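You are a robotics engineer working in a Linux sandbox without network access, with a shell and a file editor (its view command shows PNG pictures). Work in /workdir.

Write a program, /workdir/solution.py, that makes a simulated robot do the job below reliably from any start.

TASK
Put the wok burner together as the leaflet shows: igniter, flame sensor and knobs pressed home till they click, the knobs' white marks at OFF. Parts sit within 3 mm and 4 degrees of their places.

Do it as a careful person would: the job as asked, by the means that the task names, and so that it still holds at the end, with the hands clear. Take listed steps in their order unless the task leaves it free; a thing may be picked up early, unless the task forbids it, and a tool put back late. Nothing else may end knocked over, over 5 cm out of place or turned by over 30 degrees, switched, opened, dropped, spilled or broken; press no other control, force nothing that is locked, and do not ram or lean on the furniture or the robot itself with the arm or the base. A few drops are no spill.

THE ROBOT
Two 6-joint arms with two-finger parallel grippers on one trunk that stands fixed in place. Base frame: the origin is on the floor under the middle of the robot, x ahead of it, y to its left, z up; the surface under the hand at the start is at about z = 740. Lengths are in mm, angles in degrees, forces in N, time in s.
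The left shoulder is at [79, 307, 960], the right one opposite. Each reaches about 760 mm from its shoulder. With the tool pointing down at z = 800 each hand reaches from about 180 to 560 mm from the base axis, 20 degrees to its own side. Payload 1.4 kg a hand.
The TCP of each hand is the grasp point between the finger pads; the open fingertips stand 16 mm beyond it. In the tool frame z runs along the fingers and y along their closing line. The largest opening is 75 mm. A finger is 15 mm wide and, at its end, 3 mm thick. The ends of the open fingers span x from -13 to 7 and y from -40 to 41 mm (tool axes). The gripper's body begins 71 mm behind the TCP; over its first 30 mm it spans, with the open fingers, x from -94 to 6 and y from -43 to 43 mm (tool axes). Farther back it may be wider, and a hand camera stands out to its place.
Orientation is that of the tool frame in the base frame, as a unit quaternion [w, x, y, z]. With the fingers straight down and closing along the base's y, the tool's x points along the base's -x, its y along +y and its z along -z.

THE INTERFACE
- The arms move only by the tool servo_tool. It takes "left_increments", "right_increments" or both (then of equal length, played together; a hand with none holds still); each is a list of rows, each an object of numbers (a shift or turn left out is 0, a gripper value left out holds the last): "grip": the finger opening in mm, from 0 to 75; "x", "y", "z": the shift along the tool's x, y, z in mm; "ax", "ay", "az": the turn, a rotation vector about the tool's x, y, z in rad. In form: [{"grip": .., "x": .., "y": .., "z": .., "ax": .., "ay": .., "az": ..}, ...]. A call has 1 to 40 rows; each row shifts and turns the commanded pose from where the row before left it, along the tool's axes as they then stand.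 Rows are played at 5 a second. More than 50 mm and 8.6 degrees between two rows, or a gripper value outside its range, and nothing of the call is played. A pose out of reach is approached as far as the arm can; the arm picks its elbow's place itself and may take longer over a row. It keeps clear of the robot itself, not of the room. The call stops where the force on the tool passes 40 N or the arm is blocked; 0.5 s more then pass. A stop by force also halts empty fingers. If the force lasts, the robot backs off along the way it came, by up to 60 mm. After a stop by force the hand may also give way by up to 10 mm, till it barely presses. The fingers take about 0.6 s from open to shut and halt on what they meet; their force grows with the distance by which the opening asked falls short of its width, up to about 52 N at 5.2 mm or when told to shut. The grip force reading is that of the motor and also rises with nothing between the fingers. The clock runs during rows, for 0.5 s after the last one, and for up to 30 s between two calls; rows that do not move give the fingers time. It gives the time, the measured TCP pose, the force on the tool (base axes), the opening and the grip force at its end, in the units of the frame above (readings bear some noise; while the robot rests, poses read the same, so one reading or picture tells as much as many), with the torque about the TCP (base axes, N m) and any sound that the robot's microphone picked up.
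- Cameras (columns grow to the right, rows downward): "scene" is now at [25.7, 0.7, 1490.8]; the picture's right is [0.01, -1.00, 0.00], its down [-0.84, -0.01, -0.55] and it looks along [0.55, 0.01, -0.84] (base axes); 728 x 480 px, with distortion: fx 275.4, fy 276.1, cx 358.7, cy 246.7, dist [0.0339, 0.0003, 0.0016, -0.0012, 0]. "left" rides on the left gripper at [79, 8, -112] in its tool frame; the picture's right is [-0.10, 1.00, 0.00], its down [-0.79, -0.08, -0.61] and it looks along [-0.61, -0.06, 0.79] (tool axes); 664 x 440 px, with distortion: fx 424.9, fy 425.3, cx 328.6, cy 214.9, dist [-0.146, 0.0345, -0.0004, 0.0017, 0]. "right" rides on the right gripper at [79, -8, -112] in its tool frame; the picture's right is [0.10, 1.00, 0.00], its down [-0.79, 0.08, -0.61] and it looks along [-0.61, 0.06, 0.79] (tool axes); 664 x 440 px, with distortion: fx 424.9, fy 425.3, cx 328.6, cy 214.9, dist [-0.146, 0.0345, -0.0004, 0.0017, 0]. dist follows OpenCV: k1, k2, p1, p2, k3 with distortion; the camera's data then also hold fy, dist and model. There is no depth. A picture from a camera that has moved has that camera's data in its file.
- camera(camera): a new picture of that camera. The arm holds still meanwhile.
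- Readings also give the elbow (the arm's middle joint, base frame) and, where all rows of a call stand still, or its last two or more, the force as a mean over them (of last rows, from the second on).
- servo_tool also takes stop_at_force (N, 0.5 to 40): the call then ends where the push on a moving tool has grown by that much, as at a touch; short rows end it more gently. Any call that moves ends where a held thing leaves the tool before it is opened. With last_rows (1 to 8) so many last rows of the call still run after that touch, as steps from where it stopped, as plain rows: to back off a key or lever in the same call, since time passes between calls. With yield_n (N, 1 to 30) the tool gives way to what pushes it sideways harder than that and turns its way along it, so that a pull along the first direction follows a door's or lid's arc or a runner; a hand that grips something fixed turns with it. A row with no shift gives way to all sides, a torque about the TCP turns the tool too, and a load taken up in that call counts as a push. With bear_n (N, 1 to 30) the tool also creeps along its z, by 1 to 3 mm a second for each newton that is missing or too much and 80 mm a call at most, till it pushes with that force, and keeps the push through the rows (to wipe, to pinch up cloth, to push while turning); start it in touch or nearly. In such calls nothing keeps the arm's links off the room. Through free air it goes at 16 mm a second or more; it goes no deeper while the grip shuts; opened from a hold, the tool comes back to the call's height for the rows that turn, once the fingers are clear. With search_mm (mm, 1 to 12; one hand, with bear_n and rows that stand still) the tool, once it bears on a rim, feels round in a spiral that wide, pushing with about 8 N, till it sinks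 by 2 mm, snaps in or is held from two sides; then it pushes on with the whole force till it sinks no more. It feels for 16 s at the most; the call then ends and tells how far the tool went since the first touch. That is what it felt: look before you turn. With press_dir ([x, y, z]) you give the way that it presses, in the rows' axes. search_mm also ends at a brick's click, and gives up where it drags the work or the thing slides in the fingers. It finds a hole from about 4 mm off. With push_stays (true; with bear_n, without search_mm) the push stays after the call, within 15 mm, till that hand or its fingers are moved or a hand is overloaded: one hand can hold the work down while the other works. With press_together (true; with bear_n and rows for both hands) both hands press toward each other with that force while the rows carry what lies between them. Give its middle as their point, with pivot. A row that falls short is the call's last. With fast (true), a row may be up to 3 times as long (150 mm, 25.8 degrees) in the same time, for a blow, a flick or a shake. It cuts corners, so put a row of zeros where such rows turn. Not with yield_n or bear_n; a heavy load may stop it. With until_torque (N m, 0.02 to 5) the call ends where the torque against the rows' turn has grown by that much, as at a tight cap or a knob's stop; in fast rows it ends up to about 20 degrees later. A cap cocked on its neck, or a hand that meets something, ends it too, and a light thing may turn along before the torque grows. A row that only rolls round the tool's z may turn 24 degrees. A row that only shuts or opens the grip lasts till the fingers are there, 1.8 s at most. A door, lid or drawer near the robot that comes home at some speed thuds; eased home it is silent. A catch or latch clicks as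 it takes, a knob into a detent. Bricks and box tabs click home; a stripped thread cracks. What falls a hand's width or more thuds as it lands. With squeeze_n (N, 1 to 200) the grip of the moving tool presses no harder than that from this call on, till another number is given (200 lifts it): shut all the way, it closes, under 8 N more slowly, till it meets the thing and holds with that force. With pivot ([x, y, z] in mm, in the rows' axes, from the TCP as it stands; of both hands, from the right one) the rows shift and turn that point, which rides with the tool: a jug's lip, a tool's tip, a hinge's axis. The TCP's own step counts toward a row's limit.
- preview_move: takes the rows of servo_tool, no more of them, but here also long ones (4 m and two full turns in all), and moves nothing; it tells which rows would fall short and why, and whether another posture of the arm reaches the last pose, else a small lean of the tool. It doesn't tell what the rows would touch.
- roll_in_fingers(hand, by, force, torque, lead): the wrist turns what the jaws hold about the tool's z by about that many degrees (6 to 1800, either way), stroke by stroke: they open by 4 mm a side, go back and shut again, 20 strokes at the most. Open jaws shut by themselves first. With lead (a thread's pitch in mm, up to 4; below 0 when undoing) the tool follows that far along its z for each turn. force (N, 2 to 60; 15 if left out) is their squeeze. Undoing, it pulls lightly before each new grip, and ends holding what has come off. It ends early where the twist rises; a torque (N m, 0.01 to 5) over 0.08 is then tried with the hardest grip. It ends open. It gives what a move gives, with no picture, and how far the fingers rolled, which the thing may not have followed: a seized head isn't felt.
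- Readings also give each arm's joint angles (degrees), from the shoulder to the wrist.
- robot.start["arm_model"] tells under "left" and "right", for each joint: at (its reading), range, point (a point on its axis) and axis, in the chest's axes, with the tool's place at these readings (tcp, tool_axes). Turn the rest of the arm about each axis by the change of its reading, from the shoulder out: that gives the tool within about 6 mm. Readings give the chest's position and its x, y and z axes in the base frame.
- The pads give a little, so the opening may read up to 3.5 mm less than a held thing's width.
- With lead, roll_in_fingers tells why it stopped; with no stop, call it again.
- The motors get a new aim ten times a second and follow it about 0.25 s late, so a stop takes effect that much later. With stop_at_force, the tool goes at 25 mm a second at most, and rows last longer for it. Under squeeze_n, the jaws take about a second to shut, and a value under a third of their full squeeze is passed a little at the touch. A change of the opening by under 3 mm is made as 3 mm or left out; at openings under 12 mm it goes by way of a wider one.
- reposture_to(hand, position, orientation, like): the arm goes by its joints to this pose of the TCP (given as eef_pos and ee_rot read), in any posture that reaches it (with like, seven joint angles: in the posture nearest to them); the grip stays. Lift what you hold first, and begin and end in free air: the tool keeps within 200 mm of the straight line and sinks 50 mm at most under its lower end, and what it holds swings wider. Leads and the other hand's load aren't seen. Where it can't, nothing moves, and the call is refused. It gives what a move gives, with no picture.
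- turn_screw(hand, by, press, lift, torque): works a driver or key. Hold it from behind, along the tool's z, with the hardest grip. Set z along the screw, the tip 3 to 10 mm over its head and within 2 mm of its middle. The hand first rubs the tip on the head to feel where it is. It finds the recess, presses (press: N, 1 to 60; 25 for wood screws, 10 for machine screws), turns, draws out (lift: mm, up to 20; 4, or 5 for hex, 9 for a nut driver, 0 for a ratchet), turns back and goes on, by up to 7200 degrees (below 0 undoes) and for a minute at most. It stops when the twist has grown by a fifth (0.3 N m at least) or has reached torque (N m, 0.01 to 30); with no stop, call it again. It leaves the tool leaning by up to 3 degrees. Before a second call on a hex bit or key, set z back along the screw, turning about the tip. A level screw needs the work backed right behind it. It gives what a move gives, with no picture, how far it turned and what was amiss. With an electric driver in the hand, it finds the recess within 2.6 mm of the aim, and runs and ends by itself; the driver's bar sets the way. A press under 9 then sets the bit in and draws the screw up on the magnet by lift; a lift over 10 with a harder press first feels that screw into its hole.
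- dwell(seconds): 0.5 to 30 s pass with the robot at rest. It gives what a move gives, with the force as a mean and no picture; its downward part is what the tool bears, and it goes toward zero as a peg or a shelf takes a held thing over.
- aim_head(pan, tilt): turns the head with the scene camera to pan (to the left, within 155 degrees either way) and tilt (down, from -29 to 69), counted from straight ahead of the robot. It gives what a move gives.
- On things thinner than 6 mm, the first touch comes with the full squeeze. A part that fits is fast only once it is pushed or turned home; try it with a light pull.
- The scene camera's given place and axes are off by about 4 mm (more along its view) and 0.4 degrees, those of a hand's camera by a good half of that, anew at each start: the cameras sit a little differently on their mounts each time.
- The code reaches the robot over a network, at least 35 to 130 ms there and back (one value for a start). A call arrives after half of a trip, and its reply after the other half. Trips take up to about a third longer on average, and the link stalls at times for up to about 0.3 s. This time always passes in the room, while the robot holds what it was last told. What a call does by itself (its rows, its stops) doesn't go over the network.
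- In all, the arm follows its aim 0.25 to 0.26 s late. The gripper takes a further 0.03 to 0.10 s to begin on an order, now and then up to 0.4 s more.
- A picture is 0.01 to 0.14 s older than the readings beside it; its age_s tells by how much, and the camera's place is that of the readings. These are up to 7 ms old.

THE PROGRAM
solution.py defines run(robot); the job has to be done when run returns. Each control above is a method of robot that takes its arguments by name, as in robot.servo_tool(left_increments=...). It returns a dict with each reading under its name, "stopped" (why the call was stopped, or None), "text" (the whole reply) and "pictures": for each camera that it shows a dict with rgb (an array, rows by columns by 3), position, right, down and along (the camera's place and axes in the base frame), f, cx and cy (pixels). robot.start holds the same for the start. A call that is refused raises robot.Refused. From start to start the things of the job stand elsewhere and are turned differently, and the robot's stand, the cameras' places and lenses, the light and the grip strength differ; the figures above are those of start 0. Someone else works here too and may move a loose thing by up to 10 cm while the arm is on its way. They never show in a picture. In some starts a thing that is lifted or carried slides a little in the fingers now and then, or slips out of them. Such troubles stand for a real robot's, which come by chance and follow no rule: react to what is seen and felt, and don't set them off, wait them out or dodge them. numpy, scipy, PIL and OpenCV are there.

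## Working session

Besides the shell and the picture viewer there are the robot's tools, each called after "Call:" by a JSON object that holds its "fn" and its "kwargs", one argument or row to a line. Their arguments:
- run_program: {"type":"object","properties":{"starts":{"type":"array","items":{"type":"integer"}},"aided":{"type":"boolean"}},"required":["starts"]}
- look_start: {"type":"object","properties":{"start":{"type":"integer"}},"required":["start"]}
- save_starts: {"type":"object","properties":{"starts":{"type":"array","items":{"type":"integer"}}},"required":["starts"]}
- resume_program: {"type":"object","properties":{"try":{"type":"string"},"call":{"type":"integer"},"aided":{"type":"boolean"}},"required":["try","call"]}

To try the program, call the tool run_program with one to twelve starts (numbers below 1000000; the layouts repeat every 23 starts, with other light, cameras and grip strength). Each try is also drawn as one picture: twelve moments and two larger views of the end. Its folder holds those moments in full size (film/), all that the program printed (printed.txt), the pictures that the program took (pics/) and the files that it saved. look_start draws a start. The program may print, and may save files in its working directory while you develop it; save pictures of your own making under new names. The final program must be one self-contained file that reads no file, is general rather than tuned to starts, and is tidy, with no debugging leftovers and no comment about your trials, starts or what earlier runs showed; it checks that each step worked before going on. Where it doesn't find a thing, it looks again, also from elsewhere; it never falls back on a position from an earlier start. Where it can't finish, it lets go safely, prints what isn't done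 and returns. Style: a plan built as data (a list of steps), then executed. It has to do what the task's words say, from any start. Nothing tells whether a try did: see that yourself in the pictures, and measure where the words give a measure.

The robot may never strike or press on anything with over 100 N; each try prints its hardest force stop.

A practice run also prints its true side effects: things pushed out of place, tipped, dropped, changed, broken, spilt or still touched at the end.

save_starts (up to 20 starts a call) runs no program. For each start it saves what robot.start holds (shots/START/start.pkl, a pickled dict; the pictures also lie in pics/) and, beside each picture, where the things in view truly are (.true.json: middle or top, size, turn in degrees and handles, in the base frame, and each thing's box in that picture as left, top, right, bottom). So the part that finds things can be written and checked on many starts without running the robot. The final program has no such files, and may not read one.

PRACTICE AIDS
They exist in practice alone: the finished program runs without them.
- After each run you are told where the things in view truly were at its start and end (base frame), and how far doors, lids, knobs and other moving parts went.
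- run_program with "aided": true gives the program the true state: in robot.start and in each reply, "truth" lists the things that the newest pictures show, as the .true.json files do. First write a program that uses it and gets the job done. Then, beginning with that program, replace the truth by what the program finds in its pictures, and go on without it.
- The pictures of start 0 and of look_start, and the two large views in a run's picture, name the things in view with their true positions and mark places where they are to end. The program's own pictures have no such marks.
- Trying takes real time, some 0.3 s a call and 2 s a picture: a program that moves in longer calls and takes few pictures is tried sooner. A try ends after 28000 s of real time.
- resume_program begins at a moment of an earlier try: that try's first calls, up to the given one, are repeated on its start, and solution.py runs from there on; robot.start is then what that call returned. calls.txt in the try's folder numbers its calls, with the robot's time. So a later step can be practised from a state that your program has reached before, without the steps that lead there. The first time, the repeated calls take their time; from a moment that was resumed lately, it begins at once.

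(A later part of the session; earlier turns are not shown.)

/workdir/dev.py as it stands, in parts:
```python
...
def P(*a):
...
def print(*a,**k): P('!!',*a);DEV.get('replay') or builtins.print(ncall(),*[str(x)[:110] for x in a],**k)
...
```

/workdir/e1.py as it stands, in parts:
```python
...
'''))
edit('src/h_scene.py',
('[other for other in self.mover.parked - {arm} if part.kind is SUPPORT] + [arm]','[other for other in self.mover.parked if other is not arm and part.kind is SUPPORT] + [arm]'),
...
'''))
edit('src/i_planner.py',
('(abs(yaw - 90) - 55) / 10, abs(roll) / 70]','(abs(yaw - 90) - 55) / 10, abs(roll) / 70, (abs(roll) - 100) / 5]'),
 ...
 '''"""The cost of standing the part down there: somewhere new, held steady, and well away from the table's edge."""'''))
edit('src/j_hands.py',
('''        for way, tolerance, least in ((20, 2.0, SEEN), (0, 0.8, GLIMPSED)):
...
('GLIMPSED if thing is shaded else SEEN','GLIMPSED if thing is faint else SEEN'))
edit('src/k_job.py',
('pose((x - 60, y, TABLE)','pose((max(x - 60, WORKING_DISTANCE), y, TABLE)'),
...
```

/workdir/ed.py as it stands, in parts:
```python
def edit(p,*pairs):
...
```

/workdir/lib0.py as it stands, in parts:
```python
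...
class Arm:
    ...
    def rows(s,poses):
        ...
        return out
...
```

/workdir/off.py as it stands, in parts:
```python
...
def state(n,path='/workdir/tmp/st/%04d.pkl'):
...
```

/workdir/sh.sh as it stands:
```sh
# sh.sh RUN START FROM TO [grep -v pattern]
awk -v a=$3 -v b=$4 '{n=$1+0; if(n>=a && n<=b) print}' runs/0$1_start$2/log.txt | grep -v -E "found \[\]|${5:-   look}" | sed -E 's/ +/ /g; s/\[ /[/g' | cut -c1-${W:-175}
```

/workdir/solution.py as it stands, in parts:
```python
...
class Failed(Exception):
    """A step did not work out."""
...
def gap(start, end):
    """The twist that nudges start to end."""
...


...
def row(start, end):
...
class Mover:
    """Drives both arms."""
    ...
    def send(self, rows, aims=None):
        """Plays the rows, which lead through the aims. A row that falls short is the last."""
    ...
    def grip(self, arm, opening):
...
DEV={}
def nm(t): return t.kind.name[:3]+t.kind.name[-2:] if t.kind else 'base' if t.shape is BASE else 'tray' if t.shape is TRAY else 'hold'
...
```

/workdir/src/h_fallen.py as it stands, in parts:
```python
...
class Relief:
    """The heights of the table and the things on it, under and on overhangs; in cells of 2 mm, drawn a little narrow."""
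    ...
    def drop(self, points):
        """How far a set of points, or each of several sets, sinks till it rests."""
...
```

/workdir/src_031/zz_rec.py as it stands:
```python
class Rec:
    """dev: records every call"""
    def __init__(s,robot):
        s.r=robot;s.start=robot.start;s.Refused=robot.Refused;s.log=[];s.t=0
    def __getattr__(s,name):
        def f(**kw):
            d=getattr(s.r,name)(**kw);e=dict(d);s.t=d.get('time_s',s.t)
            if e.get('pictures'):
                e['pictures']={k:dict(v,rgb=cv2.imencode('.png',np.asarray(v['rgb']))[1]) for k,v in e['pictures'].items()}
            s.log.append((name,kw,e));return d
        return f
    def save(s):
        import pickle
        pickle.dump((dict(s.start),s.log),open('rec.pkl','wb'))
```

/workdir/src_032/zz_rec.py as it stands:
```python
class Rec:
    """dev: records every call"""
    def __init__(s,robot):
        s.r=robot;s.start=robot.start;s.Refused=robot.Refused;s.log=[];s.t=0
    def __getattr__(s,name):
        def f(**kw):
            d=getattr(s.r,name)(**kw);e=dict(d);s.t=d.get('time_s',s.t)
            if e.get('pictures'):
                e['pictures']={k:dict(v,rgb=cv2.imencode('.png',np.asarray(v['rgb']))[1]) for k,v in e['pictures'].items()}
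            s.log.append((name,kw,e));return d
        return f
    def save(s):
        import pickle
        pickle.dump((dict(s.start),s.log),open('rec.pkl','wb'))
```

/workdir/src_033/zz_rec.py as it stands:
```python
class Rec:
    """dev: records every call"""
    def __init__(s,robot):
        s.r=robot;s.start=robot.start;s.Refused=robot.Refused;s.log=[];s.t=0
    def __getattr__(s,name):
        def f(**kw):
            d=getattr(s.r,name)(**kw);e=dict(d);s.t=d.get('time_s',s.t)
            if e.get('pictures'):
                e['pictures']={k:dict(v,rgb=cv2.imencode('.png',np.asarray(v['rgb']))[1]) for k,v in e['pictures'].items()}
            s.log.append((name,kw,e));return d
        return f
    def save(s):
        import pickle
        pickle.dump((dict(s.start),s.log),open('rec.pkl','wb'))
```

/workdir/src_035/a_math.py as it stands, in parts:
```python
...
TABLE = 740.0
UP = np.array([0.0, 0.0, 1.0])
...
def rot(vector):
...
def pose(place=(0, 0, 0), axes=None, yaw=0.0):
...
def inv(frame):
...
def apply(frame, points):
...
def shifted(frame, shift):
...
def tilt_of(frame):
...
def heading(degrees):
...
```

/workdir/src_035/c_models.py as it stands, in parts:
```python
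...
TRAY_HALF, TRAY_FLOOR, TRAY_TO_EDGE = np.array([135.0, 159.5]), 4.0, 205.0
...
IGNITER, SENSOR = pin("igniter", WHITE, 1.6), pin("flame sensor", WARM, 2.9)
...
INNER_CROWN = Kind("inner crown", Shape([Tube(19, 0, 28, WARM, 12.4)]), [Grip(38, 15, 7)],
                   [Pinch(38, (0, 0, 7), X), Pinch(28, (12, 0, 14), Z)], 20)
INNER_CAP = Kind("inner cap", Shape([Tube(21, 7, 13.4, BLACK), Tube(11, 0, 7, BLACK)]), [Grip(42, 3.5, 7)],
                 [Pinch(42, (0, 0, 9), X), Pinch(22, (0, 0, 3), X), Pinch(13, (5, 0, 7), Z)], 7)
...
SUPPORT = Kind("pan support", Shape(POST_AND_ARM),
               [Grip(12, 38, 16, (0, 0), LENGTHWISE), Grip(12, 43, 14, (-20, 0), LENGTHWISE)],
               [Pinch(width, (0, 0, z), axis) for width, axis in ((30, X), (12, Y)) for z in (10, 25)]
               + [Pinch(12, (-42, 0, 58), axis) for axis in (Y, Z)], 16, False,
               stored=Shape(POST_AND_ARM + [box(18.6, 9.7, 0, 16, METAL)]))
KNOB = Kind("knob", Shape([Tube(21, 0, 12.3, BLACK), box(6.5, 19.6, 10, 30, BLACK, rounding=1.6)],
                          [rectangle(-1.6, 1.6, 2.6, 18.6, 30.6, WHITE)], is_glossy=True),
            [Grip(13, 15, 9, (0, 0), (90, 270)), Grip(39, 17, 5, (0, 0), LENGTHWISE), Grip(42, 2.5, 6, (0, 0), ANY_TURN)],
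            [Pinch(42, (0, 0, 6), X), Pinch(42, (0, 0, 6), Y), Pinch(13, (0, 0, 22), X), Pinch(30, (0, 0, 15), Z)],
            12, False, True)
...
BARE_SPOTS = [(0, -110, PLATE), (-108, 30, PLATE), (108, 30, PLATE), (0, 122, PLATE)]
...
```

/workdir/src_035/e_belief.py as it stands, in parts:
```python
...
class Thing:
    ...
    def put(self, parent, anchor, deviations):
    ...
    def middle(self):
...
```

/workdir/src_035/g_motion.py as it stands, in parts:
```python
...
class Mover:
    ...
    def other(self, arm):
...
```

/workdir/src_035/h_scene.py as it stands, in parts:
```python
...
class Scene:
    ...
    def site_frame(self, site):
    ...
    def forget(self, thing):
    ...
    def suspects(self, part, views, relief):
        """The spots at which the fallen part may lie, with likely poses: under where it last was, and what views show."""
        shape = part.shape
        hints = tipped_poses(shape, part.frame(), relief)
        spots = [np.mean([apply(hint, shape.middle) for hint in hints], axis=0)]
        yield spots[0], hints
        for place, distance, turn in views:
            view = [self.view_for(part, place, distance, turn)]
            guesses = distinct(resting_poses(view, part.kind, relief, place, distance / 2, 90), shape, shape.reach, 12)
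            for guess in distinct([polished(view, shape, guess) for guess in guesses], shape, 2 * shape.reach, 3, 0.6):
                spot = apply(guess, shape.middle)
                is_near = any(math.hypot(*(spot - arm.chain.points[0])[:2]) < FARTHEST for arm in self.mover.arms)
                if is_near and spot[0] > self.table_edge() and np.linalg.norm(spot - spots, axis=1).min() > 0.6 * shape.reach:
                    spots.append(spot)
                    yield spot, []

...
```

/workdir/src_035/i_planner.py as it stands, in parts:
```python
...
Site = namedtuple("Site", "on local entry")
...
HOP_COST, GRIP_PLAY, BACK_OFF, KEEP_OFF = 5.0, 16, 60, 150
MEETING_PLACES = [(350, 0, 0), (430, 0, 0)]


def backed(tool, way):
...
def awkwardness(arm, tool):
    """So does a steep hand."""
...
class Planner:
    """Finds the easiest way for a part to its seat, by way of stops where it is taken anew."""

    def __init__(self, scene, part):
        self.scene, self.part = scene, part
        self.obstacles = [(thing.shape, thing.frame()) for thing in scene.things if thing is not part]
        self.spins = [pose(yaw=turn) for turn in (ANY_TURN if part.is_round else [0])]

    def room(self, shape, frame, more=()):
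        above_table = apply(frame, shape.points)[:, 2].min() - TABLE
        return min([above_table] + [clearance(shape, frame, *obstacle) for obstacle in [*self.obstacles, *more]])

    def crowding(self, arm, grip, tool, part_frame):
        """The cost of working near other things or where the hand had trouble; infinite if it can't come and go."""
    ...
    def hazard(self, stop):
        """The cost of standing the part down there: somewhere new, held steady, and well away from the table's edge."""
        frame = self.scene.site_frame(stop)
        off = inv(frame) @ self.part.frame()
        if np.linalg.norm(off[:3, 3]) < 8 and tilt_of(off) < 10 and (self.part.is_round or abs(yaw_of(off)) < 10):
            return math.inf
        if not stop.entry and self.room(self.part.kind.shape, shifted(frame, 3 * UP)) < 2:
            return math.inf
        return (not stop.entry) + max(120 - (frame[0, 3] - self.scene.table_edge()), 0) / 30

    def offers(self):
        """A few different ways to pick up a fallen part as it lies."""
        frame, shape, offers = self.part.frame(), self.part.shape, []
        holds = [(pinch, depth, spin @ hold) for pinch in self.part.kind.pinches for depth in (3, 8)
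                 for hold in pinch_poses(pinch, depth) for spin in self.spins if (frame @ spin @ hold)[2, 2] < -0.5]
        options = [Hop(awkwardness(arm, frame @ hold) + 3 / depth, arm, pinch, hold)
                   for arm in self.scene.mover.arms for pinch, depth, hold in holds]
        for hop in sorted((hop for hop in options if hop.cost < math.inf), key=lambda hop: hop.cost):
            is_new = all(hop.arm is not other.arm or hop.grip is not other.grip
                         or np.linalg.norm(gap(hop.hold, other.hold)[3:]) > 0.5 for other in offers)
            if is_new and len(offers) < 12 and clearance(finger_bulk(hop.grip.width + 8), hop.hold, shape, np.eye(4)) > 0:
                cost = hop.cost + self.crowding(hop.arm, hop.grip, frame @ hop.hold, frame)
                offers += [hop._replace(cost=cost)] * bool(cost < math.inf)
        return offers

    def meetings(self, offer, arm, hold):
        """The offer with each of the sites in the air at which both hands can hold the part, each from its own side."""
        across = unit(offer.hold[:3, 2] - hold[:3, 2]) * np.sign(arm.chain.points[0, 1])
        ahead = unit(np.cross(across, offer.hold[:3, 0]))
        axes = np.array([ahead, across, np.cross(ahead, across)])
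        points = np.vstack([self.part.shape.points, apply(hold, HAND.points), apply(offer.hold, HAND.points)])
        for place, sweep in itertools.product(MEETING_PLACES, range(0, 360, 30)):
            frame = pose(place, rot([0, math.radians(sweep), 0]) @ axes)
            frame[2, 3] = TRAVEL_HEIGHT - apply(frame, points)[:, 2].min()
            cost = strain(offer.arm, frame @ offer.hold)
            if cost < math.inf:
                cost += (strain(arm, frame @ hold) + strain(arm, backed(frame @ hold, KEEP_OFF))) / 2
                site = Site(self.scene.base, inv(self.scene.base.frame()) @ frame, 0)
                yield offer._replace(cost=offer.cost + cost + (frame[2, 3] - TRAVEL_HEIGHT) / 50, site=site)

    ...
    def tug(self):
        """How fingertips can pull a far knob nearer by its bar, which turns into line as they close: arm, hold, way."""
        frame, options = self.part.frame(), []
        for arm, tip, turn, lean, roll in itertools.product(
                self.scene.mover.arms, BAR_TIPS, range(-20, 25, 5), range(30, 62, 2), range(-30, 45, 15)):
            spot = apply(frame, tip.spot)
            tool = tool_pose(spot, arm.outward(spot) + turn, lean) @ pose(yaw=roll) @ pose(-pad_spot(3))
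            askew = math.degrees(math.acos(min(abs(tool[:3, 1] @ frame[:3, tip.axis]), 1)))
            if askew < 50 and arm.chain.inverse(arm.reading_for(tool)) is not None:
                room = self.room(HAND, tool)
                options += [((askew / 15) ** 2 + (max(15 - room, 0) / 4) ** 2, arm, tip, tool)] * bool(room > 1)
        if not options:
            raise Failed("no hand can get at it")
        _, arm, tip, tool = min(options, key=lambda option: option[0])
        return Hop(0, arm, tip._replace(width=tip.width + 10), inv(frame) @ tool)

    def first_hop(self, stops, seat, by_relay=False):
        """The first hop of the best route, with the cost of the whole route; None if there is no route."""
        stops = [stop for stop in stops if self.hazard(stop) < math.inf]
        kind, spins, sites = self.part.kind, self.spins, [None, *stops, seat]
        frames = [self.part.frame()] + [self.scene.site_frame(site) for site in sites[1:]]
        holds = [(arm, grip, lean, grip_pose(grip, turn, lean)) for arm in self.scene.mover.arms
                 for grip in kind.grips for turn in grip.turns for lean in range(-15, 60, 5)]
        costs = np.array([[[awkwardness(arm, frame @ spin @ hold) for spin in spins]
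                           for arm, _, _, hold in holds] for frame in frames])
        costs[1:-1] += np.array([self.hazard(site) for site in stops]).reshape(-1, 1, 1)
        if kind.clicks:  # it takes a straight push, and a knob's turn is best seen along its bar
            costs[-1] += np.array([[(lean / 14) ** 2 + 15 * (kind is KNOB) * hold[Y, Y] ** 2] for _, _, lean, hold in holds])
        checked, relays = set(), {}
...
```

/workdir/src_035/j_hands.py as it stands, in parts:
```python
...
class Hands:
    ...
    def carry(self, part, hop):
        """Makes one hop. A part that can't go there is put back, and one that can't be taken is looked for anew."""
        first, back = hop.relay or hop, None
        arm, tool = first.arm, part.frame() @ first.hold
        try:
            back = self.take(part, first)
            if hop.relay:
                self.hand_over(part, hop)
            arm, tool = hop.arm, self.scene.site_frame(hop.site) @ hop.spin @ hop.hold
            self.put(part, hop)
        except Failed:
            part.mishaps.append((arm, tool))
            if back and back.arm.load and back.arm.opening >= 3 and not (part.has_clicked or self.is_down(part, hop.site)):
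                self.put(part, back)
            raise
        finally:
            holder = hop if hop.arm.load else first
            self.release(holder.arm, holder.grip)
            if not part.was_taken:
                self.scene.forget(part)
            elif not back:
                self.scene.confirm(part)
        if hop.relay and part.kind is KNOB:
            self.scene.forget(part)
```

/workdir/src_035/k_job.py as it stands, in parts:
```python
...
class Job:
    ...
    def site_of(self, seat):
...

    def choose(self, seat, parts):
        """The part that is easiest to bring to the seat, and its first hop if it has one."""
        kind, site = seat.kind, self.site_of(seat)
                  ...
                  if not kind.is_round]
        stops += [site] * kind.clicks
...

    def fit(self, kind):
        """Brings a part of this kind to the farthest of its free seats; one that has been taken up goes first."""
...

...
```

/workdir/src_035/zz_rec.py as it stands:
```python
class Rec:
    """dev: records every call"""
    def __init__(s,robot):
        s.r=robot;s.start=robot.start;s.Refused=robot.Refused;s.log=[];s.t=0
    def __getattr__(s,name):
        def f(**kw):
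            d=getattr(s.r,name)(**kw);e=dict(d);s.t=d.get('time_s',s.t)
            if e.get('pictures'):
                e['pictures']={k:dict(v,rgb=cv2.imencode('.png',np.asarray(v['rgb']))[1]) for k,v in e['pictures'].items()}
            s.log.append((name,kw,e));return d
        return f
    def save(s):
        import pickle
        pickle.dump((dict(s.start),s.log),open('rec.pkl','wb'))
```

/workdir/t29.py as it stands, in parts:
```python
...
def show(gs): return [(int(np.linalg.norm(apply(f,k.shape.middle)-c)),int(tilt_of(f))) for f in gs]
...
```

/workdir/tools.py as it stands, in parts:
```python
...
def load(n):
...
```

```bash
cd /workdir && cat > /tmp/e2.py <<'E'
from ed import edit
edit('src/i_planner.py',
('''MEETING_PLACES = [(350, 0, 0), (430, 0, 0)]
''','''MEETING_PLACES = [(350, 0, 0), (430, 0, 0)]
TRAY_SPOTS = [(x, y, 0) for x in (-70, 10) for y in (-60, 0, 60)]
'''),
('''    """Finds the easiest way for a part to its seat, by way of stops where it is taken anew."""

    def __init__(self, scene, part):
        self.scene, self.part = scene, part
''','''    """Finds the easiest way for a part, from its own or a given pose, by way of stops where it is taken anew."""

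    def __init__(self, scene, part, frame=None):
        self.scene, self.part, self.frame = scene, part, part.frame() if frame is None else frame
'''),
('''        off = inv(frame) @ self.part.frame()
''','''        off = inv(frame) @ self.frame
'''),
('''        frame, shape, offers = self.part.frame(), self.part.shape, []
''','''        frame, shape, offers = self.frame, self.part.shape, []
'''),
('''    def meetings(self, offer, arm, hold):''','''    def clearings(self):
        """Different hops that lay the part down on a tray, upright or else as it lies but turned; the easiest first."""
        shape, offers, options, tried = self.part.shape, self.offers(), [], set()
        for lies, turn, tray, spot in itertools.product((False, True), range(0, 360, 30), self.scene.trays, TRAY_SPOTS):
            spin = pose(yaw=turn) @ pose(axes=self.frame[:3, :3] if lies else np.eye(3))
            place = pose(tray.frame()[:3, 3] + spot - apply(spin, shape.middle))
            place[2, 3] = TABLE + TRAY_FLOOR - apply(spin, shape.points)[:, 2].min()
            site = Site(tray, inv(self.scene.site_frame(Site(tray, np.eye(4), 0))) @ place, 0)
            if self.room(shape, shifted(place @ spin, 10 * UP)) > 3:
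                options += [(offer.cost + awkwardness(offer.arm, place @ spin @ offer.hold) + 2 * HOP_COST * lies, (lies, turn),
                             place @ spin, offer._replace(site=site, spin=spin)) for offer in offers]
        for cost, attitude, frame, hop in sorted(options, key=lambda option: option[0]):
            if cost < math.inf and attitude not in tried and self.crowding(hop.arm, hop.grip, frame @ hop.hold, frame) < 5:
                tried.add(attitude)
                yield hop, frame

    def meetings(self, offer, arm, hold):'''),
('''        frame, options = self.part.frame(), []
        for arm, tip''','''        frame, options = self.frame, []
        for arm, tip'''),
('''        frames = [self.part.frame()] + [''','''        frames = [self.frame] + ['''))
edit('src/k_job.py',
(('    def choose(self, seat, parts):','    def fit(self, kind):'),'''    def route(self, seat, part, frame):
        """The first hop of the part's easiest route from that pose to the seat; None if there is none."""
        kind, site = seat.kind, self.site_of(seat)
        stops = [self.site_of(other) for other in self.free_seats if other.kind is kind is SUPPORT and other is not seat]
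        stops += [Site(self.scene.base, pose(spot, yaw=turn), 0) for spot in BARE_SPOTS for turn in range(0, 360, 30)
                  if not kind.is_round]
        stops += [site] * kind.clicks
        hops = [Planner(self.scene, part, frame).first_hop(stops, site, by_relay) for by_relay in {False, tilt_of(frame) > 10}]
        return min(filter(None, hops), key=lambda hop: hop.cost, default=None)

    def choose(self, seat, parts):
        """The part that is easiest to bring to the seat, and its first hop; a fallen one may have to be laid down anew."""
        part, hop = min(((part, self.route(seat, part, part.frame())) for part in parts),
                        key=lambda option: option[1].cost if option[1] else math.inf)
        if not hop and part.was_taken and (part.kind is not KNOB or tilt_of(part.frame()) > 10):
            hop = next((hop for hop, frame in Planner(self.scene, part).clearings() if self.route(seat, part, frame)), None)
        return part, hop

'''))
edit('src/j_hands.py',
('''        if hop.relay and part.kind is KNOB:
''','''        if isinstance(first.grip, Pinch) and part.kind is KNOB:  # its mark has to be seen anew
'''))
edit('src/h_scene.py',
('''        """The spots at which the fallen part may lie, with likely poses: under where it last was, and what views show."""
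''','''        """The spots at which the fallen part may lie, with likely poses: around where it last was, and what views show."""
'''),
('''        yield spots[0], hints
''','''        yield spots[0], hints
        for turn in range(0, 360, 60):
            spot = spots[0] + 1.2 * shape.reach * heading(turn)
            yield shifted(pose(spot), shape.middle[2] * UP - relief.drop(spot + 100 * UP + shape.points) * UP + 100 * UP)[:3, 3], []
'''))
E
PYTHONPATH=. python /tmp/e2.py; sed -n 1,60p src/a_math.py
```

```text
import contextlib
import functools
import itertools
import math
import re
from collections import namedtuple

import cv2
import numpy as np
from scipy.sparse.csgraph import shortest_path
from scipy.spatial import ConvexHull
from scipy.spatial.transform import Rotation

# Lengths are in mm and forces in N. A pose is a 4 x 4 matrix.
TABLE = 740.0
UP = np.array([0.0, 0.0, 1.0])


class Failed(Exception):
    """A step did not work out."""


# ---------------------------------------------------------------- poses

def rot(vector):
    return cv2.Rodrigues(np.asarray(vector, float))[0]


def rotvec(matrix):
    return Rotation.from_matrix(matrix[:3, :3]).as_rotvec()


def pose(place=(0, 0, 0), axes=None, yaw=0.0):
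    out = np.eye(4)
    out[:3, :3] = rot(UP * math.radians(yaw)) if axes is None else axes
    out[:3, 3] = place
    return out


def inv(frame):
    axes = frame[:3, :3].T
    return pose(-axes @ frame[:3, 3], axes)


def apply(frame, points):
    return np.asarray(points, float) @ frame[:3, :3].T + frame[:3, 3]


def nudged(frame, twist):
    """The pose shifted by twist[:3] and turned about its own origin by twist[3:]."""
    return pose(frame[:3, 3] + twist[:3], rot(twist[3:]) @ frame[:3, :3])


def shifted(frame, shift):
    return pose(frame[:3, 3] + shift, frame[:3, :3])


def gap(start, end):
    """The twist that nudges start to end."""
    return np.r_[end[:3, 3] - start[:3, 3], rotvec(end[:3, :3] @ start[:3, :3].T)]
```

```bash
cd /workdir && cat > /tmp/e3.py <<'E'
from ed import edit
edit('src/h_scene.py',
(('        for turn in range(0, 360, 60):\n            spot = spots','        for place, distance, turn in views:\n            view = [self'),'''        for turn in range(0, 360, 60):
            yield spots[0] + 1.2 * shape.reach * heading(turn), []
'''))
E
PYTHONPATH=. python /tmp/e3.py
cat > t30.py <<'E'
# Monte Carlo: routes for fallen parts
from off import *
import collections
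run,start,call,kindname,N=sys.argv[1:6]
job=state(int(call),f'/workdir/runs/0{run}_start{start}/job_%04d.pkl');sc=job.scene
kind=globals()[kindname]
part=[p for p in sc.parts if p.kind is kind and all(p is not d for d,_ in job.fitted)][0]
part.shape=kind.shape;part.was_taken=True;sc.forget(part);rel=Relief(sc.things);sc.things.append(part)
seat=max((s for s in job.free_seats if s.kind is kind),key=lambda s:sc.site_frame(job.site_of(s))[:2,3]@[2,1])
rng=np.random.default_rng(int(sys.argv[6]) if len(sys.argv)>6 else 0)
R=lambda *v:rot(np.radians(v))
atts={SUPPORT.name:[R(90,0,0),R(-90,0,0),R(90,0,0),R(-90,0,0),R(0,90,0),R(180,0,0),R(0,-52,0)],KNOB.name:[R(180,0,0),R(0,122,0),R(0,90,0),R(0,0,0)],
 IGNITER.name:[R(90,0,0)],INNER_CROWN.name:[R(90,0,0),R(0,0,0)],INNER_CAP.name:[R(180,0,0),R(35,0,0),R(180,0,0)]}.get(kind.name,[R(0,0,0),R(180,0,0),R(15,0,0)])
st=collections.Counter();b=sc.base.frame()[:3,3]
for i in range(int(N)):
    while True:
        a=rng.integers(len(atts));ax=R(0,0,rng.uniform(0,360))@atts[a]
        f=pose((b[0]+rng.uniform(-120,200),b[1]+rng.uniform(-400,400),1000),ax);P=apply(f,kind.shape.points);f[2,3]-=rel.drop(P);P=apply(f,kind.shape.points)
        # flat support only
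        low=P[P[:,2]<P[:,2].min()+1.5]
        if max(rel.drop(p[None]) for p in low)<3 and Planner(sc,part,f).room(kind.shape,shifted(f,UP))>0: break
    part.put(sc.belief,f,np.zeros(6));t=time.time()
    h=job.route(seat,part,f);res='route%s'%('R' if h and h.relay else '')
    if not h:
        h=job.choose(seat,[part])[1];res='clear'+('U' if tilt_of(h.spin)<1 else 'L') if h else 'NONE(%d offers)'%len(Planner(sc,part).offers())
    st[res[:6]]+=1
    if not res.startswith('route'): print(a,part.middle().round(),'foot',(-f[:2,2]).round(1),res,h and round(h.cost,1),'%.0fs'%(time.time()-t),flush=True)
print(kindname,dict(st))
E
(timeout 550 python t30.py 35 117 364 SUPPORT 40 > tmp/mc1.txt 2>&1 &  timeout 550 python t30.py 35 117 245 INNER_CAP 15 > tmp/mc2.txt 2>&1; wait); cat tmp/mc1.txt tmp/mc2.txt
```

```text
4 [613.  57. 778.] foot [-0.4  0.9] NONE(0 offers) None 5s
0 [506. 374. 751.] foot [ 1.  -0.1] clearL 1.1 8s
2 [ 423. -206.  750.] foot [0.9 0.4] clearL 1.4 9s
3 [ 655. -109.  746.] foot [-0.7  0.7] NONE(0 offers) None 4s
0 [638.  64. 746.] foot [-0.6 -0.8] NONE(0 offers) None 4s
4 [651.  77. 778.] foot [-0.8 -0.5] clearL 6.2 9s
3 [651. 101. 746.] foot [-1.  -0.1] NONE(0 offers) None 5s
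2 [551. 354. 751.] foot [ 0.9 -0.4] clearL 1.2 12s
6 [ 597. -360.  760.] foot [0.2 0.8] NONE(0 offers) None 6s
SUPPORT {'NONE(0': 5, 'routeR': 25, 'route': 6, 'clearL': 4}
1 [597.  88. 752.] foot [0.5 0.2] NONE(0 offers) None 44s
2 [608. 257. 751.] foot [ 0. -0.] NONE(5 offers) None 93s
2 [ 583. -369.  751.] foot [-0.  0.] NONE(1 offers) None 15s
2 [540.  24. 817.] foot [-0.  0.] NONE(0 offers) None 13s
1 [594. 355. 756.] foot [-0.1 -0.6] NONE(4 offers) None 137s
2 [434. 316. 751.] foot [-0. -0.] NONE(12 offers) None 100s
1 [382. 304. 756.] foot [0.6 0.1] NONE(7 offers) None 145s
```

```bash
cd /workdir && (timeout 560 python t30.py 35 117 270 INNER_CAP 20 > tmp/mc1.txt 2>&1 &  (timeout 280 python t30.py 35 117 245 INNER_CROWN 12; timeout 280 python t30.py 35 117 76 IGNITER 12) > tmp/mc2.txt 2>&1; wait); cat tmp/mc1.txt tmp/mc2.txt
```

```text
1 [597.  88. 752.] foot [0.5 0.2] NONE(0 offers) None 37s
2 [540.  24. 817.] foot [-0.  0.] NONE(0 offers) None 12s
2 [ 416. -276.  751.] foot [-0.  0.] NONE(0 offers) None 26s
1 [ 424. -315.  756.] foot [0.2 0.5] NONE(0 offers) None 29s
1 [ 502. -373.  756.] foot [ 0.6 -0.1] NONE(0 offers) None 23s
INNER_CAP {'NONE(0': 5, 'routeR': 7, 'route': 8}
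1 [601.  89. 754.] foot [-0. -0.] NONE(0 offers) None 8s
INNER_CROWN {'NONE(0': 1, 'route': 7, 'routeR': 4}
0 [ 561. -414.  750.] foot [0.4 0.9] NONE(0 offers) None 11s
0 [603.  27. 746.] foot [-0.9  0.5] NONE(0 offers) None 6s
0 [ 413. -280.  750.] foot [ 0.9 -0.4] NONE(0 offers) None 10s
0 [ 456. -144.  746.] foot [ 1.  -0.2] NONE(0 offers) None 11s
0 [394. 160. 746.] foot [ 0.5 -0.9] NONE(0 offers) None 12s
0 [ 630. -111.  746.] foot [-1.   0.3] NONE(0 offers) None 4s
0 [621.  23. 746.] foot [-0.4 -0.9] NONE(0 offers) None 6s
IGNITER {'NONE(0': 7, 'routeR': 5}
```

```bash
cd /workdir && python mkres.py runs/035_start117/job_0416.pkl && tail -3 runs/035_start117/calls.txt | cut -c1-150; sed -n '414,418p' runs/035_start117/calls.txt | cut -c1-150
```

```text
735 2484.8 s servo_tool
736 2485.8 s servo_tool
737 2485.8 s camera
414 788.2 s servo_tool
415 789.0 s servo_tool
416 794.8 s servo_tool
417 800.6 s servo_tool
418 800.7 s camera
```

Call:
{"fn": "resume_program", "kwargs": {
  "try": "035_start117",
  "call": 416,
  "aided": true
}}

```text
start 117: the program ran to its end; ended at 1420 s after 330 calls; force stops 0; side effects: none; picture: runs/036_start117/film.png
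truly, at the start (base frame, mm): wok burner base middle [612.0, -5.0, 783.0], turned -97.0 degrees; burner body middle [579.0, 262.0, 762.0], turned -89.0 degrees; outer crown middle [419.0, 261.0, 752.0], turned -89.0 degrees; outer cap ring middle [498.0, 385.0, 750.0], turned -89.0 degrees; inner crown middle [608.0, 398.0, 758.0], turned -89.0 degrees; inner cap middle [383.0, 396.0, 751.0], turned -89.0 degrees; pan support middle [460.0, -248.0, 777.0], turned -90.0 degrees; pan support middle [460.0, -368.0, 777.0], turned -90.0 degrees; pan support middle [535.0, -248.0, 777.0], turned -90.0 degrees; pan support middle [535.0, -368.0, 777.0], turned -90.0 degrees; igniter pin middle [390.0, -245.0, 765.0], turned -90.0 degrees; flame sensor middle [390.0, -345.0, 765.0], turned -90.0 degrees; gas knob middle [693.0, -283.0, 755.0], turned -151.0 degrees; gas knob middle [630.0, -385.0, 759.0], turned -167.0 degrees; burner parts tray middle [494.0, 317.0, 745.0], turned -89.0 degrees; burner parts tray middle [495.0, -305.0, 750.0], turned -90.0 degrees
truly, at the end (base frame, mm): wok burner base middle [612.0, -3.0, 783.0], turned -97.0 degrees; burner body middle [641.0, -6.0, 828.0], turned -159.0 degrees; outer crown middle [640.0, -6.0, 834.0], turned -126.0 degrees; outer cap ring middle [640.0, -6.0, 842.0], turned 156.0 degrees; inner crown middle [640.0, -6.0, 840.0], turned -157.0 degrees; inner cap middle [639.0, -6.0, 854.0], turned -140.0 degrees; pan support middle [591.0, 59.0, 843.0], turned 128.0 degrees; pan support middle [692.0, -72.0, 843.0], turned -52.0 degrees; pan support middle [576.0, -57.0, 843.0], turned -142.0 degrees; pan support middle [707.0, 44.0, 843.0], turned 37.0 degrees; igniter pin middle [651.0, 65.0, 831.0],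 turned -83.0 degrees; gas knob middle [496.0, -43.0, 829.0], turned -98.0 degrees; gas knob middle [510.0, 66.0, 829.0], turned -97.0 degrees; burner parts tray middle [495.0, -305.0, 750.0], turned -90.0 degrees; burner parts tray middle [494.0, 317.0, 745.0], turned -89.0 degrees
745 The burner is put together.
```

```bash
cd /workdir && W=150 bash sh.sh 36 117 416 560 "look\|steer" | grep -v "look\|steer\|sink \|  load" | head -40
```

```text
422 809 MADE OUT pan support [429. 14. 870.] 0.45 [451.7 4.3 873.3] tilt 35.5 yaw 154.4 [([461.0, 6.0, 834.0], -118.0, 0), ([462.0, 6.0, 842.0], 164.0
428 852 MADE OUT pan support [493. 14. 870.] 0.74 [489. 16.4 872.7] tilt 101.9 yaw 146.4 [([461.0, 6.0, 834.0], -118.0, 0), ([462.0, 6.0, 842.0], 164.
428 852 TAKE panrt [488. 56. 879.] right w 30 lean 75 stop [40. 43. 24.] cost 2
442 897 held: opening 29.6 vs plan [1.2 -2.9 -0.3] tilt 0.6 yaw -0.8
446 906 load [-27.2 0.8 11.2] open 29.6 sc 0.13 off [-5. 2.1 52. ] tilt 100.4 yaw 86.3 wt 100 TRUE [501 -362 809] y86 t101
448 910 load [-27.2 0.5 11.2] open 29.6 sc 0.79 off [0.5 -0.3 7.9] tilt 101.7 yaw 86.0 wt 102 TRUE [505 -364 765] y86 t102
453 914 load [-27.2 0.4 11.2] open 29.6 sc 0.85 off [0.5 -0.8 0.4] tilt 102.1 yaw 86.2 wt 102 TRUE [506 -365 758] y86 t102
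453 914 put -> None [0.5 -0.8 0.4] tilt 102.1 yaw 86.2
463 932 released [1.5 -1.5 -9.1] tilt 95.3 yaw 86.3 TRUE [508 -365 750] y86 t90
463 932 TAKE panrt [535. -349. 754.] right w 30 lean 90 stop [3. 1. 204.] cost 6
474 951 held: opening 29.6 vs plan [0.3 1. -0.9] tilt 0.4 yaw 0.4
474 951 HANDOVER to left lean 15 at [429.9 -0.1 944.6] tilt 68.6 yaw 16.1 cost 32
478 961 load [-26. 0.1 11.3] open 29.6 sc 0.91 off [-7.9 -2.8 -8.9] tilt 11.1 yaw 2.8 wt 74 TRUE [400 15 929] y17 t75
498 989 released [-12.6 -1. -6.4] tilt 10.5 yaw 3.3 TRUE [397 18 926] y17 t74
500 997 handed: opening 11.5 vs plan [-0.1 0.4 1. ] tilt 0.7 yaw 0.1
505 1009 load [-18.1 0.5 47.2] open 11.5 sc 0.46 off [2.4 -1.7 55.1] tilt 1.2 yaw 0.9 wt 1 TRUE [470 132 898] y-118 t2
509 1015 load [-18.4 -0.1 47.3] open 11.5 sc 0.85 off [0.5 0.2 8.8] tilt 0.4 yaw 0.0 wt 1 TRUE [473 133 852] y-119 t1
514 1019 load [-18.4 -0.1 47.4] open 11.5 sc 0.87 off [0.1 0. -0.4] tilt 0.2 yaw -0.2 wt 0 TRUE [473 133 843] y-120 t0
514 1019 put -> None [0.1 0. -0.4] tilt 0.2 yaw -0.2
519 1024 released [0.2 -0. -0.1] tilt 0.5 yaw 0.5 TRUE [473 133 843] y-120 t0
519 1024 TAKE panrt [458. 110. 810.] left w 12 lean 0 last [-74. -44. 70.] cost 10
535 1049 held: opening 11.8 vs plan [-0.5 0.7 0.7] tilt 0.1 yaw -0.5
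539 1059 load [15.2 -0.3 57.2] open 11.8 sc 0.86 off [-2.7 -1.4 63.7] tilt 7.0 yaw 0.7 wt 7 TRUE [403 62 908] y137 t7
542 1064 load [15.3 0.1 57.1] open 11.8 sc 0.80 off [-5.5 -2.8 29.1] tilt 7.8 yaw -0.2 wt 8 TRUE [405 61 874] y136 t7
553 1080 load [15.4 -0.1 57.1] open 11.8 sc 0.86 off [0.5 -0.2 1.8] tilt 0.6 yaw -0.3 wt 0 TRUE [403 63 845] y136 t0
553 1080 put -> None [0.5 -0.2 1.8] tilt 0.6 yaw -0.3
558 1086 released [-0.8 -0.9 -1. ] tilt 1.5 yaw -0.5 TRUE [404 63 843] y136 t0
558 1086 TAKE panrt [529. -273. 744.] right w 12 lean 5 last [74. -44. 70.] cost 7
```

```bash
cd /workdir && cat > x_stress.py <<'E'

# practice-only: open the fingers somewhere on a carry
_play=Mover.play
def play(s,paths):
    arm=next(iter(paths));path=paths[arm]
    if 'rng' not in DEV: DEV['rng']=np.random.default_rng(int(abs(DEV['rec'].start['left_eef_pos'][0])*10));DEV['drops']=[]
    rng=DEV['rng']
    if arm.load and sys._getframe(1).f_code.co_name=='travel' and sys._getframe(2).f_code.co_name=='bring' and np.linalg.norm(gap(arm.aim,path[-1])[:2])>60 and len(DEV['drops'])<3 and not any(p is arm.load for p in DEV['drops']):
        if rng.random()<(0.3 if arm.load.kind is SUPPORT else 0.17):
            k=int(len(path)*rng.uniform(0.35,0.95));DEV['drops'].append(arm.load)
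            if k>30: _play(s,{arm:path[:k-10]});path=path[k-10:];k=10
            aims=[arm.aim,*map(arm.in_reach,path[:k+2])];rows=[row(a,b) for a,b in zip(aims,aims[1:])]
            rows[-3]['grip']=float(arm.opening+8)
            s.send({arm:rows},{arm:aims});s.grip(arm,0)
            P('FORCED DROP',nm(arm.load),arm.load.middle().round())
            raise Failed('the held thing left the tool (forced)')
    _play(s,paths)
Mover.play=play
E
bash mk.sh; cat mk.sh; cat x_stress.py >> solution.py; python -m pyflakes solution.py | grep -v redefin
```

```text
cat src/[a-y]_*.py src/zz_rec.py dev.py > solution.py; python -m pyflakes solution.py 2>/dev/null | head; python -c "exec(open('solution.py').read())"
python3.13: No module named pyflakes
```

Call:
{"fn": "run_program", "kwargs": {
  "starts": [127,128,129,130,131,132],
  "aided": true
}}

```text
start 127: the program ran to its end; ended at 2418 s after 1095 calls; force stops 0; side effects: none; picture: runs/037_start127/film.png
truly, at the start (base frame, mm): wok burner base middle [616.0, 9.0, 783.0], turned -88.0 degrees; burner body middle [580.0, 250.0, 762.0], turned -90.0 degrees; outer crown middle [420.0, 250.0, 752.0], turned -90.0 degrees; outer cap ring middle [500.0, 373.0, 750.0], turned -90.0 degrees; inner crown middle [610.0, 385.0, 758.0], turned -90.0 degrees; inner cap middle [385.0, 385.0, 751.0], turned -90.0 degrees; pan support middle [460.0, -248.0, 777.0], turned -90.0 degrees; pan support middle [460.0, -368.0, 777.0], turned -90.0 degrees; pan support middle [535.0, -248.0, 777.0], turned -90.0 degrees; pan support middle [535.0, -368.0, 777.0], turned -90.0 degrees; igniter pin middle [390.0, -245.0, 765.0], turned -90.0 degrees; flame sensor middle [390.0, -345.0, 765.0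], turned -90.0 degrees; gas knob middle [630.0, -208.0, 759.0], turned 134.0 degrees; gas knob middle [749.0, -394.0, 755.0], turned -100.0 degrees; burner parts tray middle [495.0, -305.0, 750.0], turned -90.0 degrees; burner parts tray middle [495.0, 305.0, 745.0], turned -90.0 degrees
truly, at the end (base frame, mm): wok burner base middle [617.0, 7.0, 783.0], turned -88.0 degrees; burner body middle [647.0, 8.0, 828.0], turned -102.0 degrees; outer crown middle [646.0, 7.0, 834.0], turned -102.0 degrees; outer cap ring middle [646.0, 7.0, 842.0], turned -163.0 degrees; inner crown middle [647.0, 8.0, 840.0], turned -162.0 degrees; inner cap middle [648.0, 8.0, 854.0], turned -131.0 degrees; pan support middle [591.0, -52.0, 843.0], turned -133.0 degrees; pan support middle [707.0, -48.0, 843.0], turned -43.0 degrees; pan support middle [587.0, 65.0, 843.0], turned 136.0 degrees; pan support middle [704.0, 69.0, 843.0], turned 46.0 degrees; igniter pin middle [645.0, 80.0, 831.0], turned -72.0 degrees; flame sensor middle [650.0, -64.0, 831.0], turned -42.0 degrees; gas knob middle [506.0, 58.0, 829.0], turned -88.0 degrees; gas knob middle [509.0, -52.0, 829.0], turned -89.0 degrees; burner parts tray middle [495.0, 305.0, 745.0], turned -90.0 degrees; burner parts tray middle [495.0, -305.0, 750.0], turned -90.0 degrees
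436 Trying to fit the pan support: the held thing left the tool (forced).
528 Trying to fit the pan support: the held thing left the tool (forced).
727 Trying to fit the knob: the held thing left the tool (forced).
791 Trying to fit the knob: the fingers did not close on it squarely.
839 Trying to fit the knob: the fingers did not close on it squarely.
886 Trying to fit the knob: the fingers did not close on it squarely.
1094 The burner is put together.

start 128: the program ran to its end; ended at 1380 s after 639 calls; force stops 0; side effects: none; picture: runs/037_start128/film.png
truly, at the start (base frame, mm): wok burner base middle [595.0, 7.0, 783.0], turned -89.0 degrees; burner body middle [542.0, 242.0, 762.0], turned -96.0 degrees; outer crown middle [383.0, 258.0, 752.0], turned -96.0 degrees; outer cap ring middle [474.0, 373.0, 750.0], turned -96.0 degrees; inner crown middle [585.0, 374.0, 758.0], turned -96.0 degrees; inner cap middle [361.0, 396.0, 751.0], turned -96.0 degrees; pan support middle [410.0, -248.0, 777.0], turned -90.0 degrees; pan support middle [410.0, -368.0, 777.0], turned -90.0 degrees; pan support middle [485.0, -248.0, 777.0], turned -90.0 degrees; pan support middle [485.0, -368.0, 777.0], turned -90.0 degrees; igniter pin middle [340.0, -245.0, 765.0], turned -90.0 degrees; flame sensor middle [340.0, -345.0, 765.0], turned -90.0 degrees; gas knob middle [580.0, -232.0, 759.0], turned -89.0 degrees; gas knob middle [581.0, -376.0, 759.0], turned 51.0 degrees; burner parts tray middle [463.0, 306.0, 745.0], turned -96.0 degrees; burner parts tray middle [445.0, -305.0, 750.0], turned -90.0 degrees
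truly, at the end (base frame, mm): wok burner base middle [591.0, 8.0, 783.0], turned -89.0 degrees; burner body middle [620.0, 10.0, 828.0], turned -140.0 degrees; outer crown middle [620.0, 10.0, 834.0], turned -126.0 degrees; outer cap ring middle [619.0, 10.0, 842.0], turned -107.0 degrees; inner crown middle [620.0, 10.0, 840.0], turned -170.0 degrees; inner cap middle [619.0, 11.0, 854.0], turned -139.0 degrees; pan support middle [561.0, 66.0, 843.0], turned 136.0 degrees; pan support middle [680.0, -48.0, 843.0], turned -44.0 degrees; pan support middle [563.0, -51.0, 843.0], turned -134.0 degrees; pan support middle [677.0, 69.0, 843.0], turned 45.0 degrees; igniter pin middle [619.0, 81.0, 831.0], turned -75.0 degrees; flame sensor middle [622.0, -63.0, 831.0], turned -29.0 degrees; gas knob middle [480.0, 61.0, 829.0], turned -89.0 degrees; gas knob middle [522.0, -30.0, 825.0], turned -152.0 degrees; burner parts tray middle [445.0, -305.0, 750.0], turned -90.0 degrees; burner parts tray middle [463.0, 306.0, 745.0], turned -96.0 degrees
486 Trying to fit the knob: the held thing left the tool (forced).
498 Trying to fit the knob: a move was cut short.
511 Trying to fit the knob: a move was cut short.
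524 Trying to fit the knob: a move was cut short.
537 Trying to fit the knob: a move was cut short.
550 Trying to fit the knob: a move was cut short.
580 Trying to put the base back: the hand is held up.
638 Not done: fit the knob

start 129: the program ran to its end; ended at 1668 s after 845 calls; force stops 0; side effects: none; picture: runs/037_start129/film.png
truly, at the start (base frame, mm): wok burner base middle [639.0, 49.0, 783.0], turned -91.0 degrees; burner body middle [596.0, 289.0, 762.0], turned -96.0 degrees; outer crown middle [437.0, 305.0, 752.0], turned -96.0 degrees; outer cap ring middle [528.0, 420.0, 750.0], turned -96.0 degrees; inner crown middle [639.0, 421.0, 758.0], turned -96.0 degrees; inner cap middle [415.0, 443.0, 751.0], turned -96.0 degrees; pan support middle [460.0, -198.0, 777.0], turned -90.0 degrees; pan support middle [460.0, -318.0, 777.0], turned -90.0 degrees; pan support middle [535.0, -198.0, 777.0], turned -90.0 degrees; pan support middle [535.0, -318.0, 777.0], turned -90.0 degrees; igniter pin middle [390.0, -195.0, 765.0], turned -90.0 degrees; flame sensor middle [390.0, -295.0, 765.0], turned -90.0 degrees; gas knob middle [700.0, -280.0, 755.0], turned 119.0 degrees; gas knob middle [600.0, -263.0, 759.0], turned 19.0 degrees; burner parts tray middle [517.0, 353.0, 745.0], turned -96.0 degrees; burner parts tray middle [495.0, -255.0, 750.0], turned -90.0 degrees
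truly, at the end (base frame, mm): wok burner base middle [638.0, 46.0, 783.0], turned -91.0 degrees; burner body middle [667.0, 45.0, 828.0], turned -140.0 degrees; outer crown middle [666.0, 45.0, 834.0], turned -122.0 degrees; outer cap ring middle [665.0, 46.0, 842.0], turned -120.0 degrees; inner crown middle [666.0, 45.0, 840.0], turned -108.0 degrees; inner cap middle [665.0, 45.0, 854.0], turned -149.0 degrees; pan support middle [725.0, -14.0, 843.0], turned -46.0 degrees; pan support middle [727.0, 104.0, 843.0], turned 43.0 degrees; pan support middle [610.0, 105.0, 843.0], turned 134.0 degrees; pan support middle [608.0, -12.0, 843.0], turned -136.0 degrees; igniter pin middle [669.0, 118.0, 831.0], turned -73.0 degrees; flame sensor middle [666.0, -26.0, 831.0], turned -58.0 degrees; gas knob middle [527.0, -7.0, 829.0], turned -91.0 degrees; gas knob middle [528.0, 103.0, 829.0], turned -92.0 degrees; burner parts tray middle [517.0, 353.0, 745.0], turned -96.0 degrees; burner parts tray middle [495.0, -255.0, 750.0], turned -90.0 degrees
164 Trying to fit the burner body: the held thing left the tool (forced).
320 Trying to fit the inner cap: the held thing left the tool (forced).
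844 The burner is put together.

start 130: the program ran to its end; ended at 2147 s after 938 calls; force stops 0; side effects: none; picture: runs/037_start130/film.png
truly, at the start (base frame, mm): wok burner base middle [635.0, -2.0, 783.0], turned -94.0 degrees; burner body middle [586.0, 265.0, 762.0], turned -88.0 degrees; outer crown middle [426.0, 260.0, 752.0], turned -88.0 degrees; outer cap ring middle [502.0, 385.0, 750.0], turned -88.0 degrees; inner crown middle [612.0, 400.0, 758.0], turned -88.0 degrees; inner cap middle [387.0, 394.0, 751.0], turned -88.0 degrees; pan support middle [460.0, -248.0, 777.0], turned -90.0 degrees; pan support middle [460.0, -368.0, 777.0], turned -90.0 degrees; pan support middle [535.0, -248.0, 777.0], turned -90.0 degrees; pan support middle [535.0, -368.0, 777.0], turned -90.0 degrees; igniter pin middle [390.0, -245.0, 765.0], turned -90.0 degrees; flame sensor middle [390.0, -345.0, 765.0], turned -90.0 degrees; gas knob middle [700.0, -308.0, 755.0], turned -88.0 degrees; gas knob middle [630.0, -370.0, 759.0], turned -16.0 degrees; burner parts tray middle [495.0, -305.0, 750.0], turned -90.0 degrees; burner parts tray middle [499.0, 317.0, 745.0], turned -88.0 degrees
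truly, at the end (base frame, mm): wok burner base middle [631.0, 1.0, 783.0], turned -94.0 degrees; burner body middle [660.0, -1.0, 828.0], turned -123.0 degrees; outer crown middle [659.0, -1.0, 834.0], turned -117.0 degrees; outer cap ring middle [659.0, -2.0, 842.0], turned -105.0 degrees; inner crown middle [659.0, -1.0, 840.0], turned -170.0 degrees; inner cap middle [658.0, -1.0, 854.0], turned -150.0 degrees; pan support middle [606.0, 61.0, 843.0], turned 131.0 degrees; pan support middle [715.0, -64.0, 843.0], turned -48.0 degrees; pan support middle [598.0, -56.0, 843.0], turned -138.0 degrees; pan support middle [723.0, 53.0, 843.0], turned 41.0 degrees; igniter pin middle [666.0, 71.0, 831.0], turned -73.0 degrees; flame sensor middle [656.0, -73.0, 831.0], turned -65.0 degrees; gas knob middle [517.0, -46.0, 829.0], turned -94.0 degrees; gas knob middle [525.0, 63.0, 829.0], turned -94.0 degrees; burner parts tray middle [495.0, -305.0, 750.0], turned -90.0 degrees; burner parts tray middle [499.0, 317.0, 745.0], turned -88.0 degrees
101 Trying to fit the igniter: the held thing left the tool (forced).
472 Trying to fit the inner crown: the held thing left the tool (forced).
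565 Trying to fit the inner cap: the held thing left the tool (forced).
864 Trying to fit the knob: a move was cut short.
937 The burner is put together.

start 131: the program ran to its end; ended at 3472 s after 998 calls; force stops 0; side effects: none; picture: runs/037_start131/film.png
truly, at the start (base frame, mm): wok burner base middle [615.0, 52.0, 783.0], turned -82.0 degrees; burner body middle [582.0, 299.0, 762.0], turned -89.0 degrees; outer crown middle [422.0, 296.0, 752.0], turned -89.0 degrees; outer cap ring middle [500.0, 421.0, 750.0], turned -89.0 degrees; inner crown middle [610.0, 434.0, 758.0], turned -89.0 degrees; inner cap middle [385.0, 431.0, 751.0], turned -89.0 degrees; pan support middle [460.0, -198.0, 777.0], turned -90.0 degrees; pan support middle [460.0, -318.0, 777.0], turned -90.0 degrees; pan support middle [535.0, -198.0, 777.0], turned -90.0 degrees; pan support middle [535.0, -318.0, 777.0], turned -90.0 degrees; igniter pin middle [390.0, -195.0, 765.0], turned -90.0 degrees; flame sensor middle [390.0, -295.0, 765.0], turned -90.0 degrees; gas knob middle [605.0, -195.0, 759.0], turned -90.0 degrees; gas knob middle [694.0, -294.0, 755.0], turned 31.0 degrees; burner parts tray middle [496.0, 353.0, 745.0], turned -89.0 degrees; burner parts tray middle [495.0, -255.0, 750.0], turned -90.0 degrees
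truly, at the end (base frame, mm): wok burner base middle [618.0, 48.0, 783.0], turned -82.0 degrees; burner body middle [647.0, 53.0, 828.0], turned -109.0 degrees; outer crown middle [648.0, 53.0, 834.0], turned -121.0 degrees; outer cap ring middle [647.0, 53.0, 842.0], turned -135.0 degrees; inner crown middle [647.0, 53.0, 840.0], turned -124.0 degrees; inner cap middle [646.0, 53.0, 854.0], turned -140.0 degrees; pan support middle [713.0, 2.0, 843.0], turned -37.0 degrees; pan support middle [697.0, 119.0, 843.0], turned 52.0 degrees; pan support middle [598.0, -14.0, 843.0], turned -127.0 degrees; pan support middle [582.0, 102.0, 843.0], turned 143.0 degrees; igniter pin middle [638.0, 124.0, 831.0], turned -49.0 degrees; flame sensor middle [658.0, -19.0, 831.0], turned -50.0 degrees; gas knob middle [501.0, 87.0, 829.0], turned -82.0 degrees; gas knob middle [517.0, -22.0, 829.0], turned -81.0 degrees; burner parts tray middle [496.0, 353.0, 745.0], turned -89.0 degrees; burner parts tray middle [495.0, -255.0, 750.0], turned -90.0 degrees
310 Trying to fit the pan support: the held thing left the tool (forced).
442 Trying to fit the pan support: the held thing left the tool (forced).
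997 The burner is put together.

start 132: the program ran to its end; ended at 1957 s after 862 calls; force stops 0; side effects: none; picture: runs/037_start132/film.png
truly, at the start (base frame, mm): wok burner base middle [652.0, 117.0, 783.0], turned -91.0 degrees; burner body middle [580.0, 350.0, 762.0], turned -90.0 degrees; outer crown middle [420.0, 350.0, 752.0], turned -90.0 degrees; outer cap ring middle [500.0, 473.0, 750.0], turned -90.0 degrees; inner crown middle [610.0, 485.0, 758.0], turned -90.0 degrees; inner cap middle [385.0, 485.0, 751.0], turned -90.0 degrees; pan support middle [460.0, -148.0, 777.0], turned -90.0 degrees; pan support middle [535.0, -148.0, 777.0], turned -90.0 degrees; pan support middle [535.0, -268.0, 777.0], turned -90.0 degrees; igniter pin middle [390.0, -145.0, 765.0], turned -90.0 degrees; flame sensor middle [390.0, -245.0, 765.0], turned -90.0 degrees; gas knob middle [627.0, -312.0, 759.0], turned 126.0 degrees; burner parts tray middle [495.0, 405.0, 745.0], turned -90.0 degrees; burner parts tray middle [495.0, -205.0, 750.0], turned -90.0 degrees
truly, at the end (base frame, mm): wok burner base middle [649.0, 124.0, 783.0], turned -91.0 degrees; burner body middle [679.0, 123.0, 828.0], turned -122.0 degrees; outer crown middle [678.0, 123.0, 834.0], turned -121.0 degrees; outer cap ring middle [677.0, 122.0, 842.0], turned -119.0 degrees; inner crown middle [678.0, 124.0, 840.0], turned -108.0 degrees; inner cap middle [677.0, 124.0, 854.0], turned -153.0 degrees; pan support middle [738.0, 182.0, 843.0], turned 43.0 degrees; pan support middle [621.0, 183.0, 843.0], turned 134.0 degrees; pan support middle [737.0, 64.0, 843.0], turned -46.0 degrees; pan support middle [620.0, 66.0, 843.0], turned -136.0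 degrees; igniter pin middle [680.0, 195.0, 831.0], turned -29.0 degrees; flame sensor middle [678.0, 51.0, 831.0], turned -47.0 degrees; gas knob middle [539.0, 70.0, 829.0], turned -91.0 degrees; gas knob middle [540.0, 180.0, 829.0], turned -90.0 degrees; burner parts tray middle [495.0, -205.0, 750.0], turned -90.0 degrees; burner parts tray middle [495.0, 405.0, 745.0], turned -90.0 degrees
96 Trying to fit the igniter: the held thing left the tool (forced).
104 Trying to fit the igniter: no hand can take it.
162 Trying to fit the igniter: the hand is held up.
460 Trying to fit the pan support: the held thing left the tool (forced).
614 Trying to fit the pan support: the held thing left the tool (forced).
861 The burner is put together.
```

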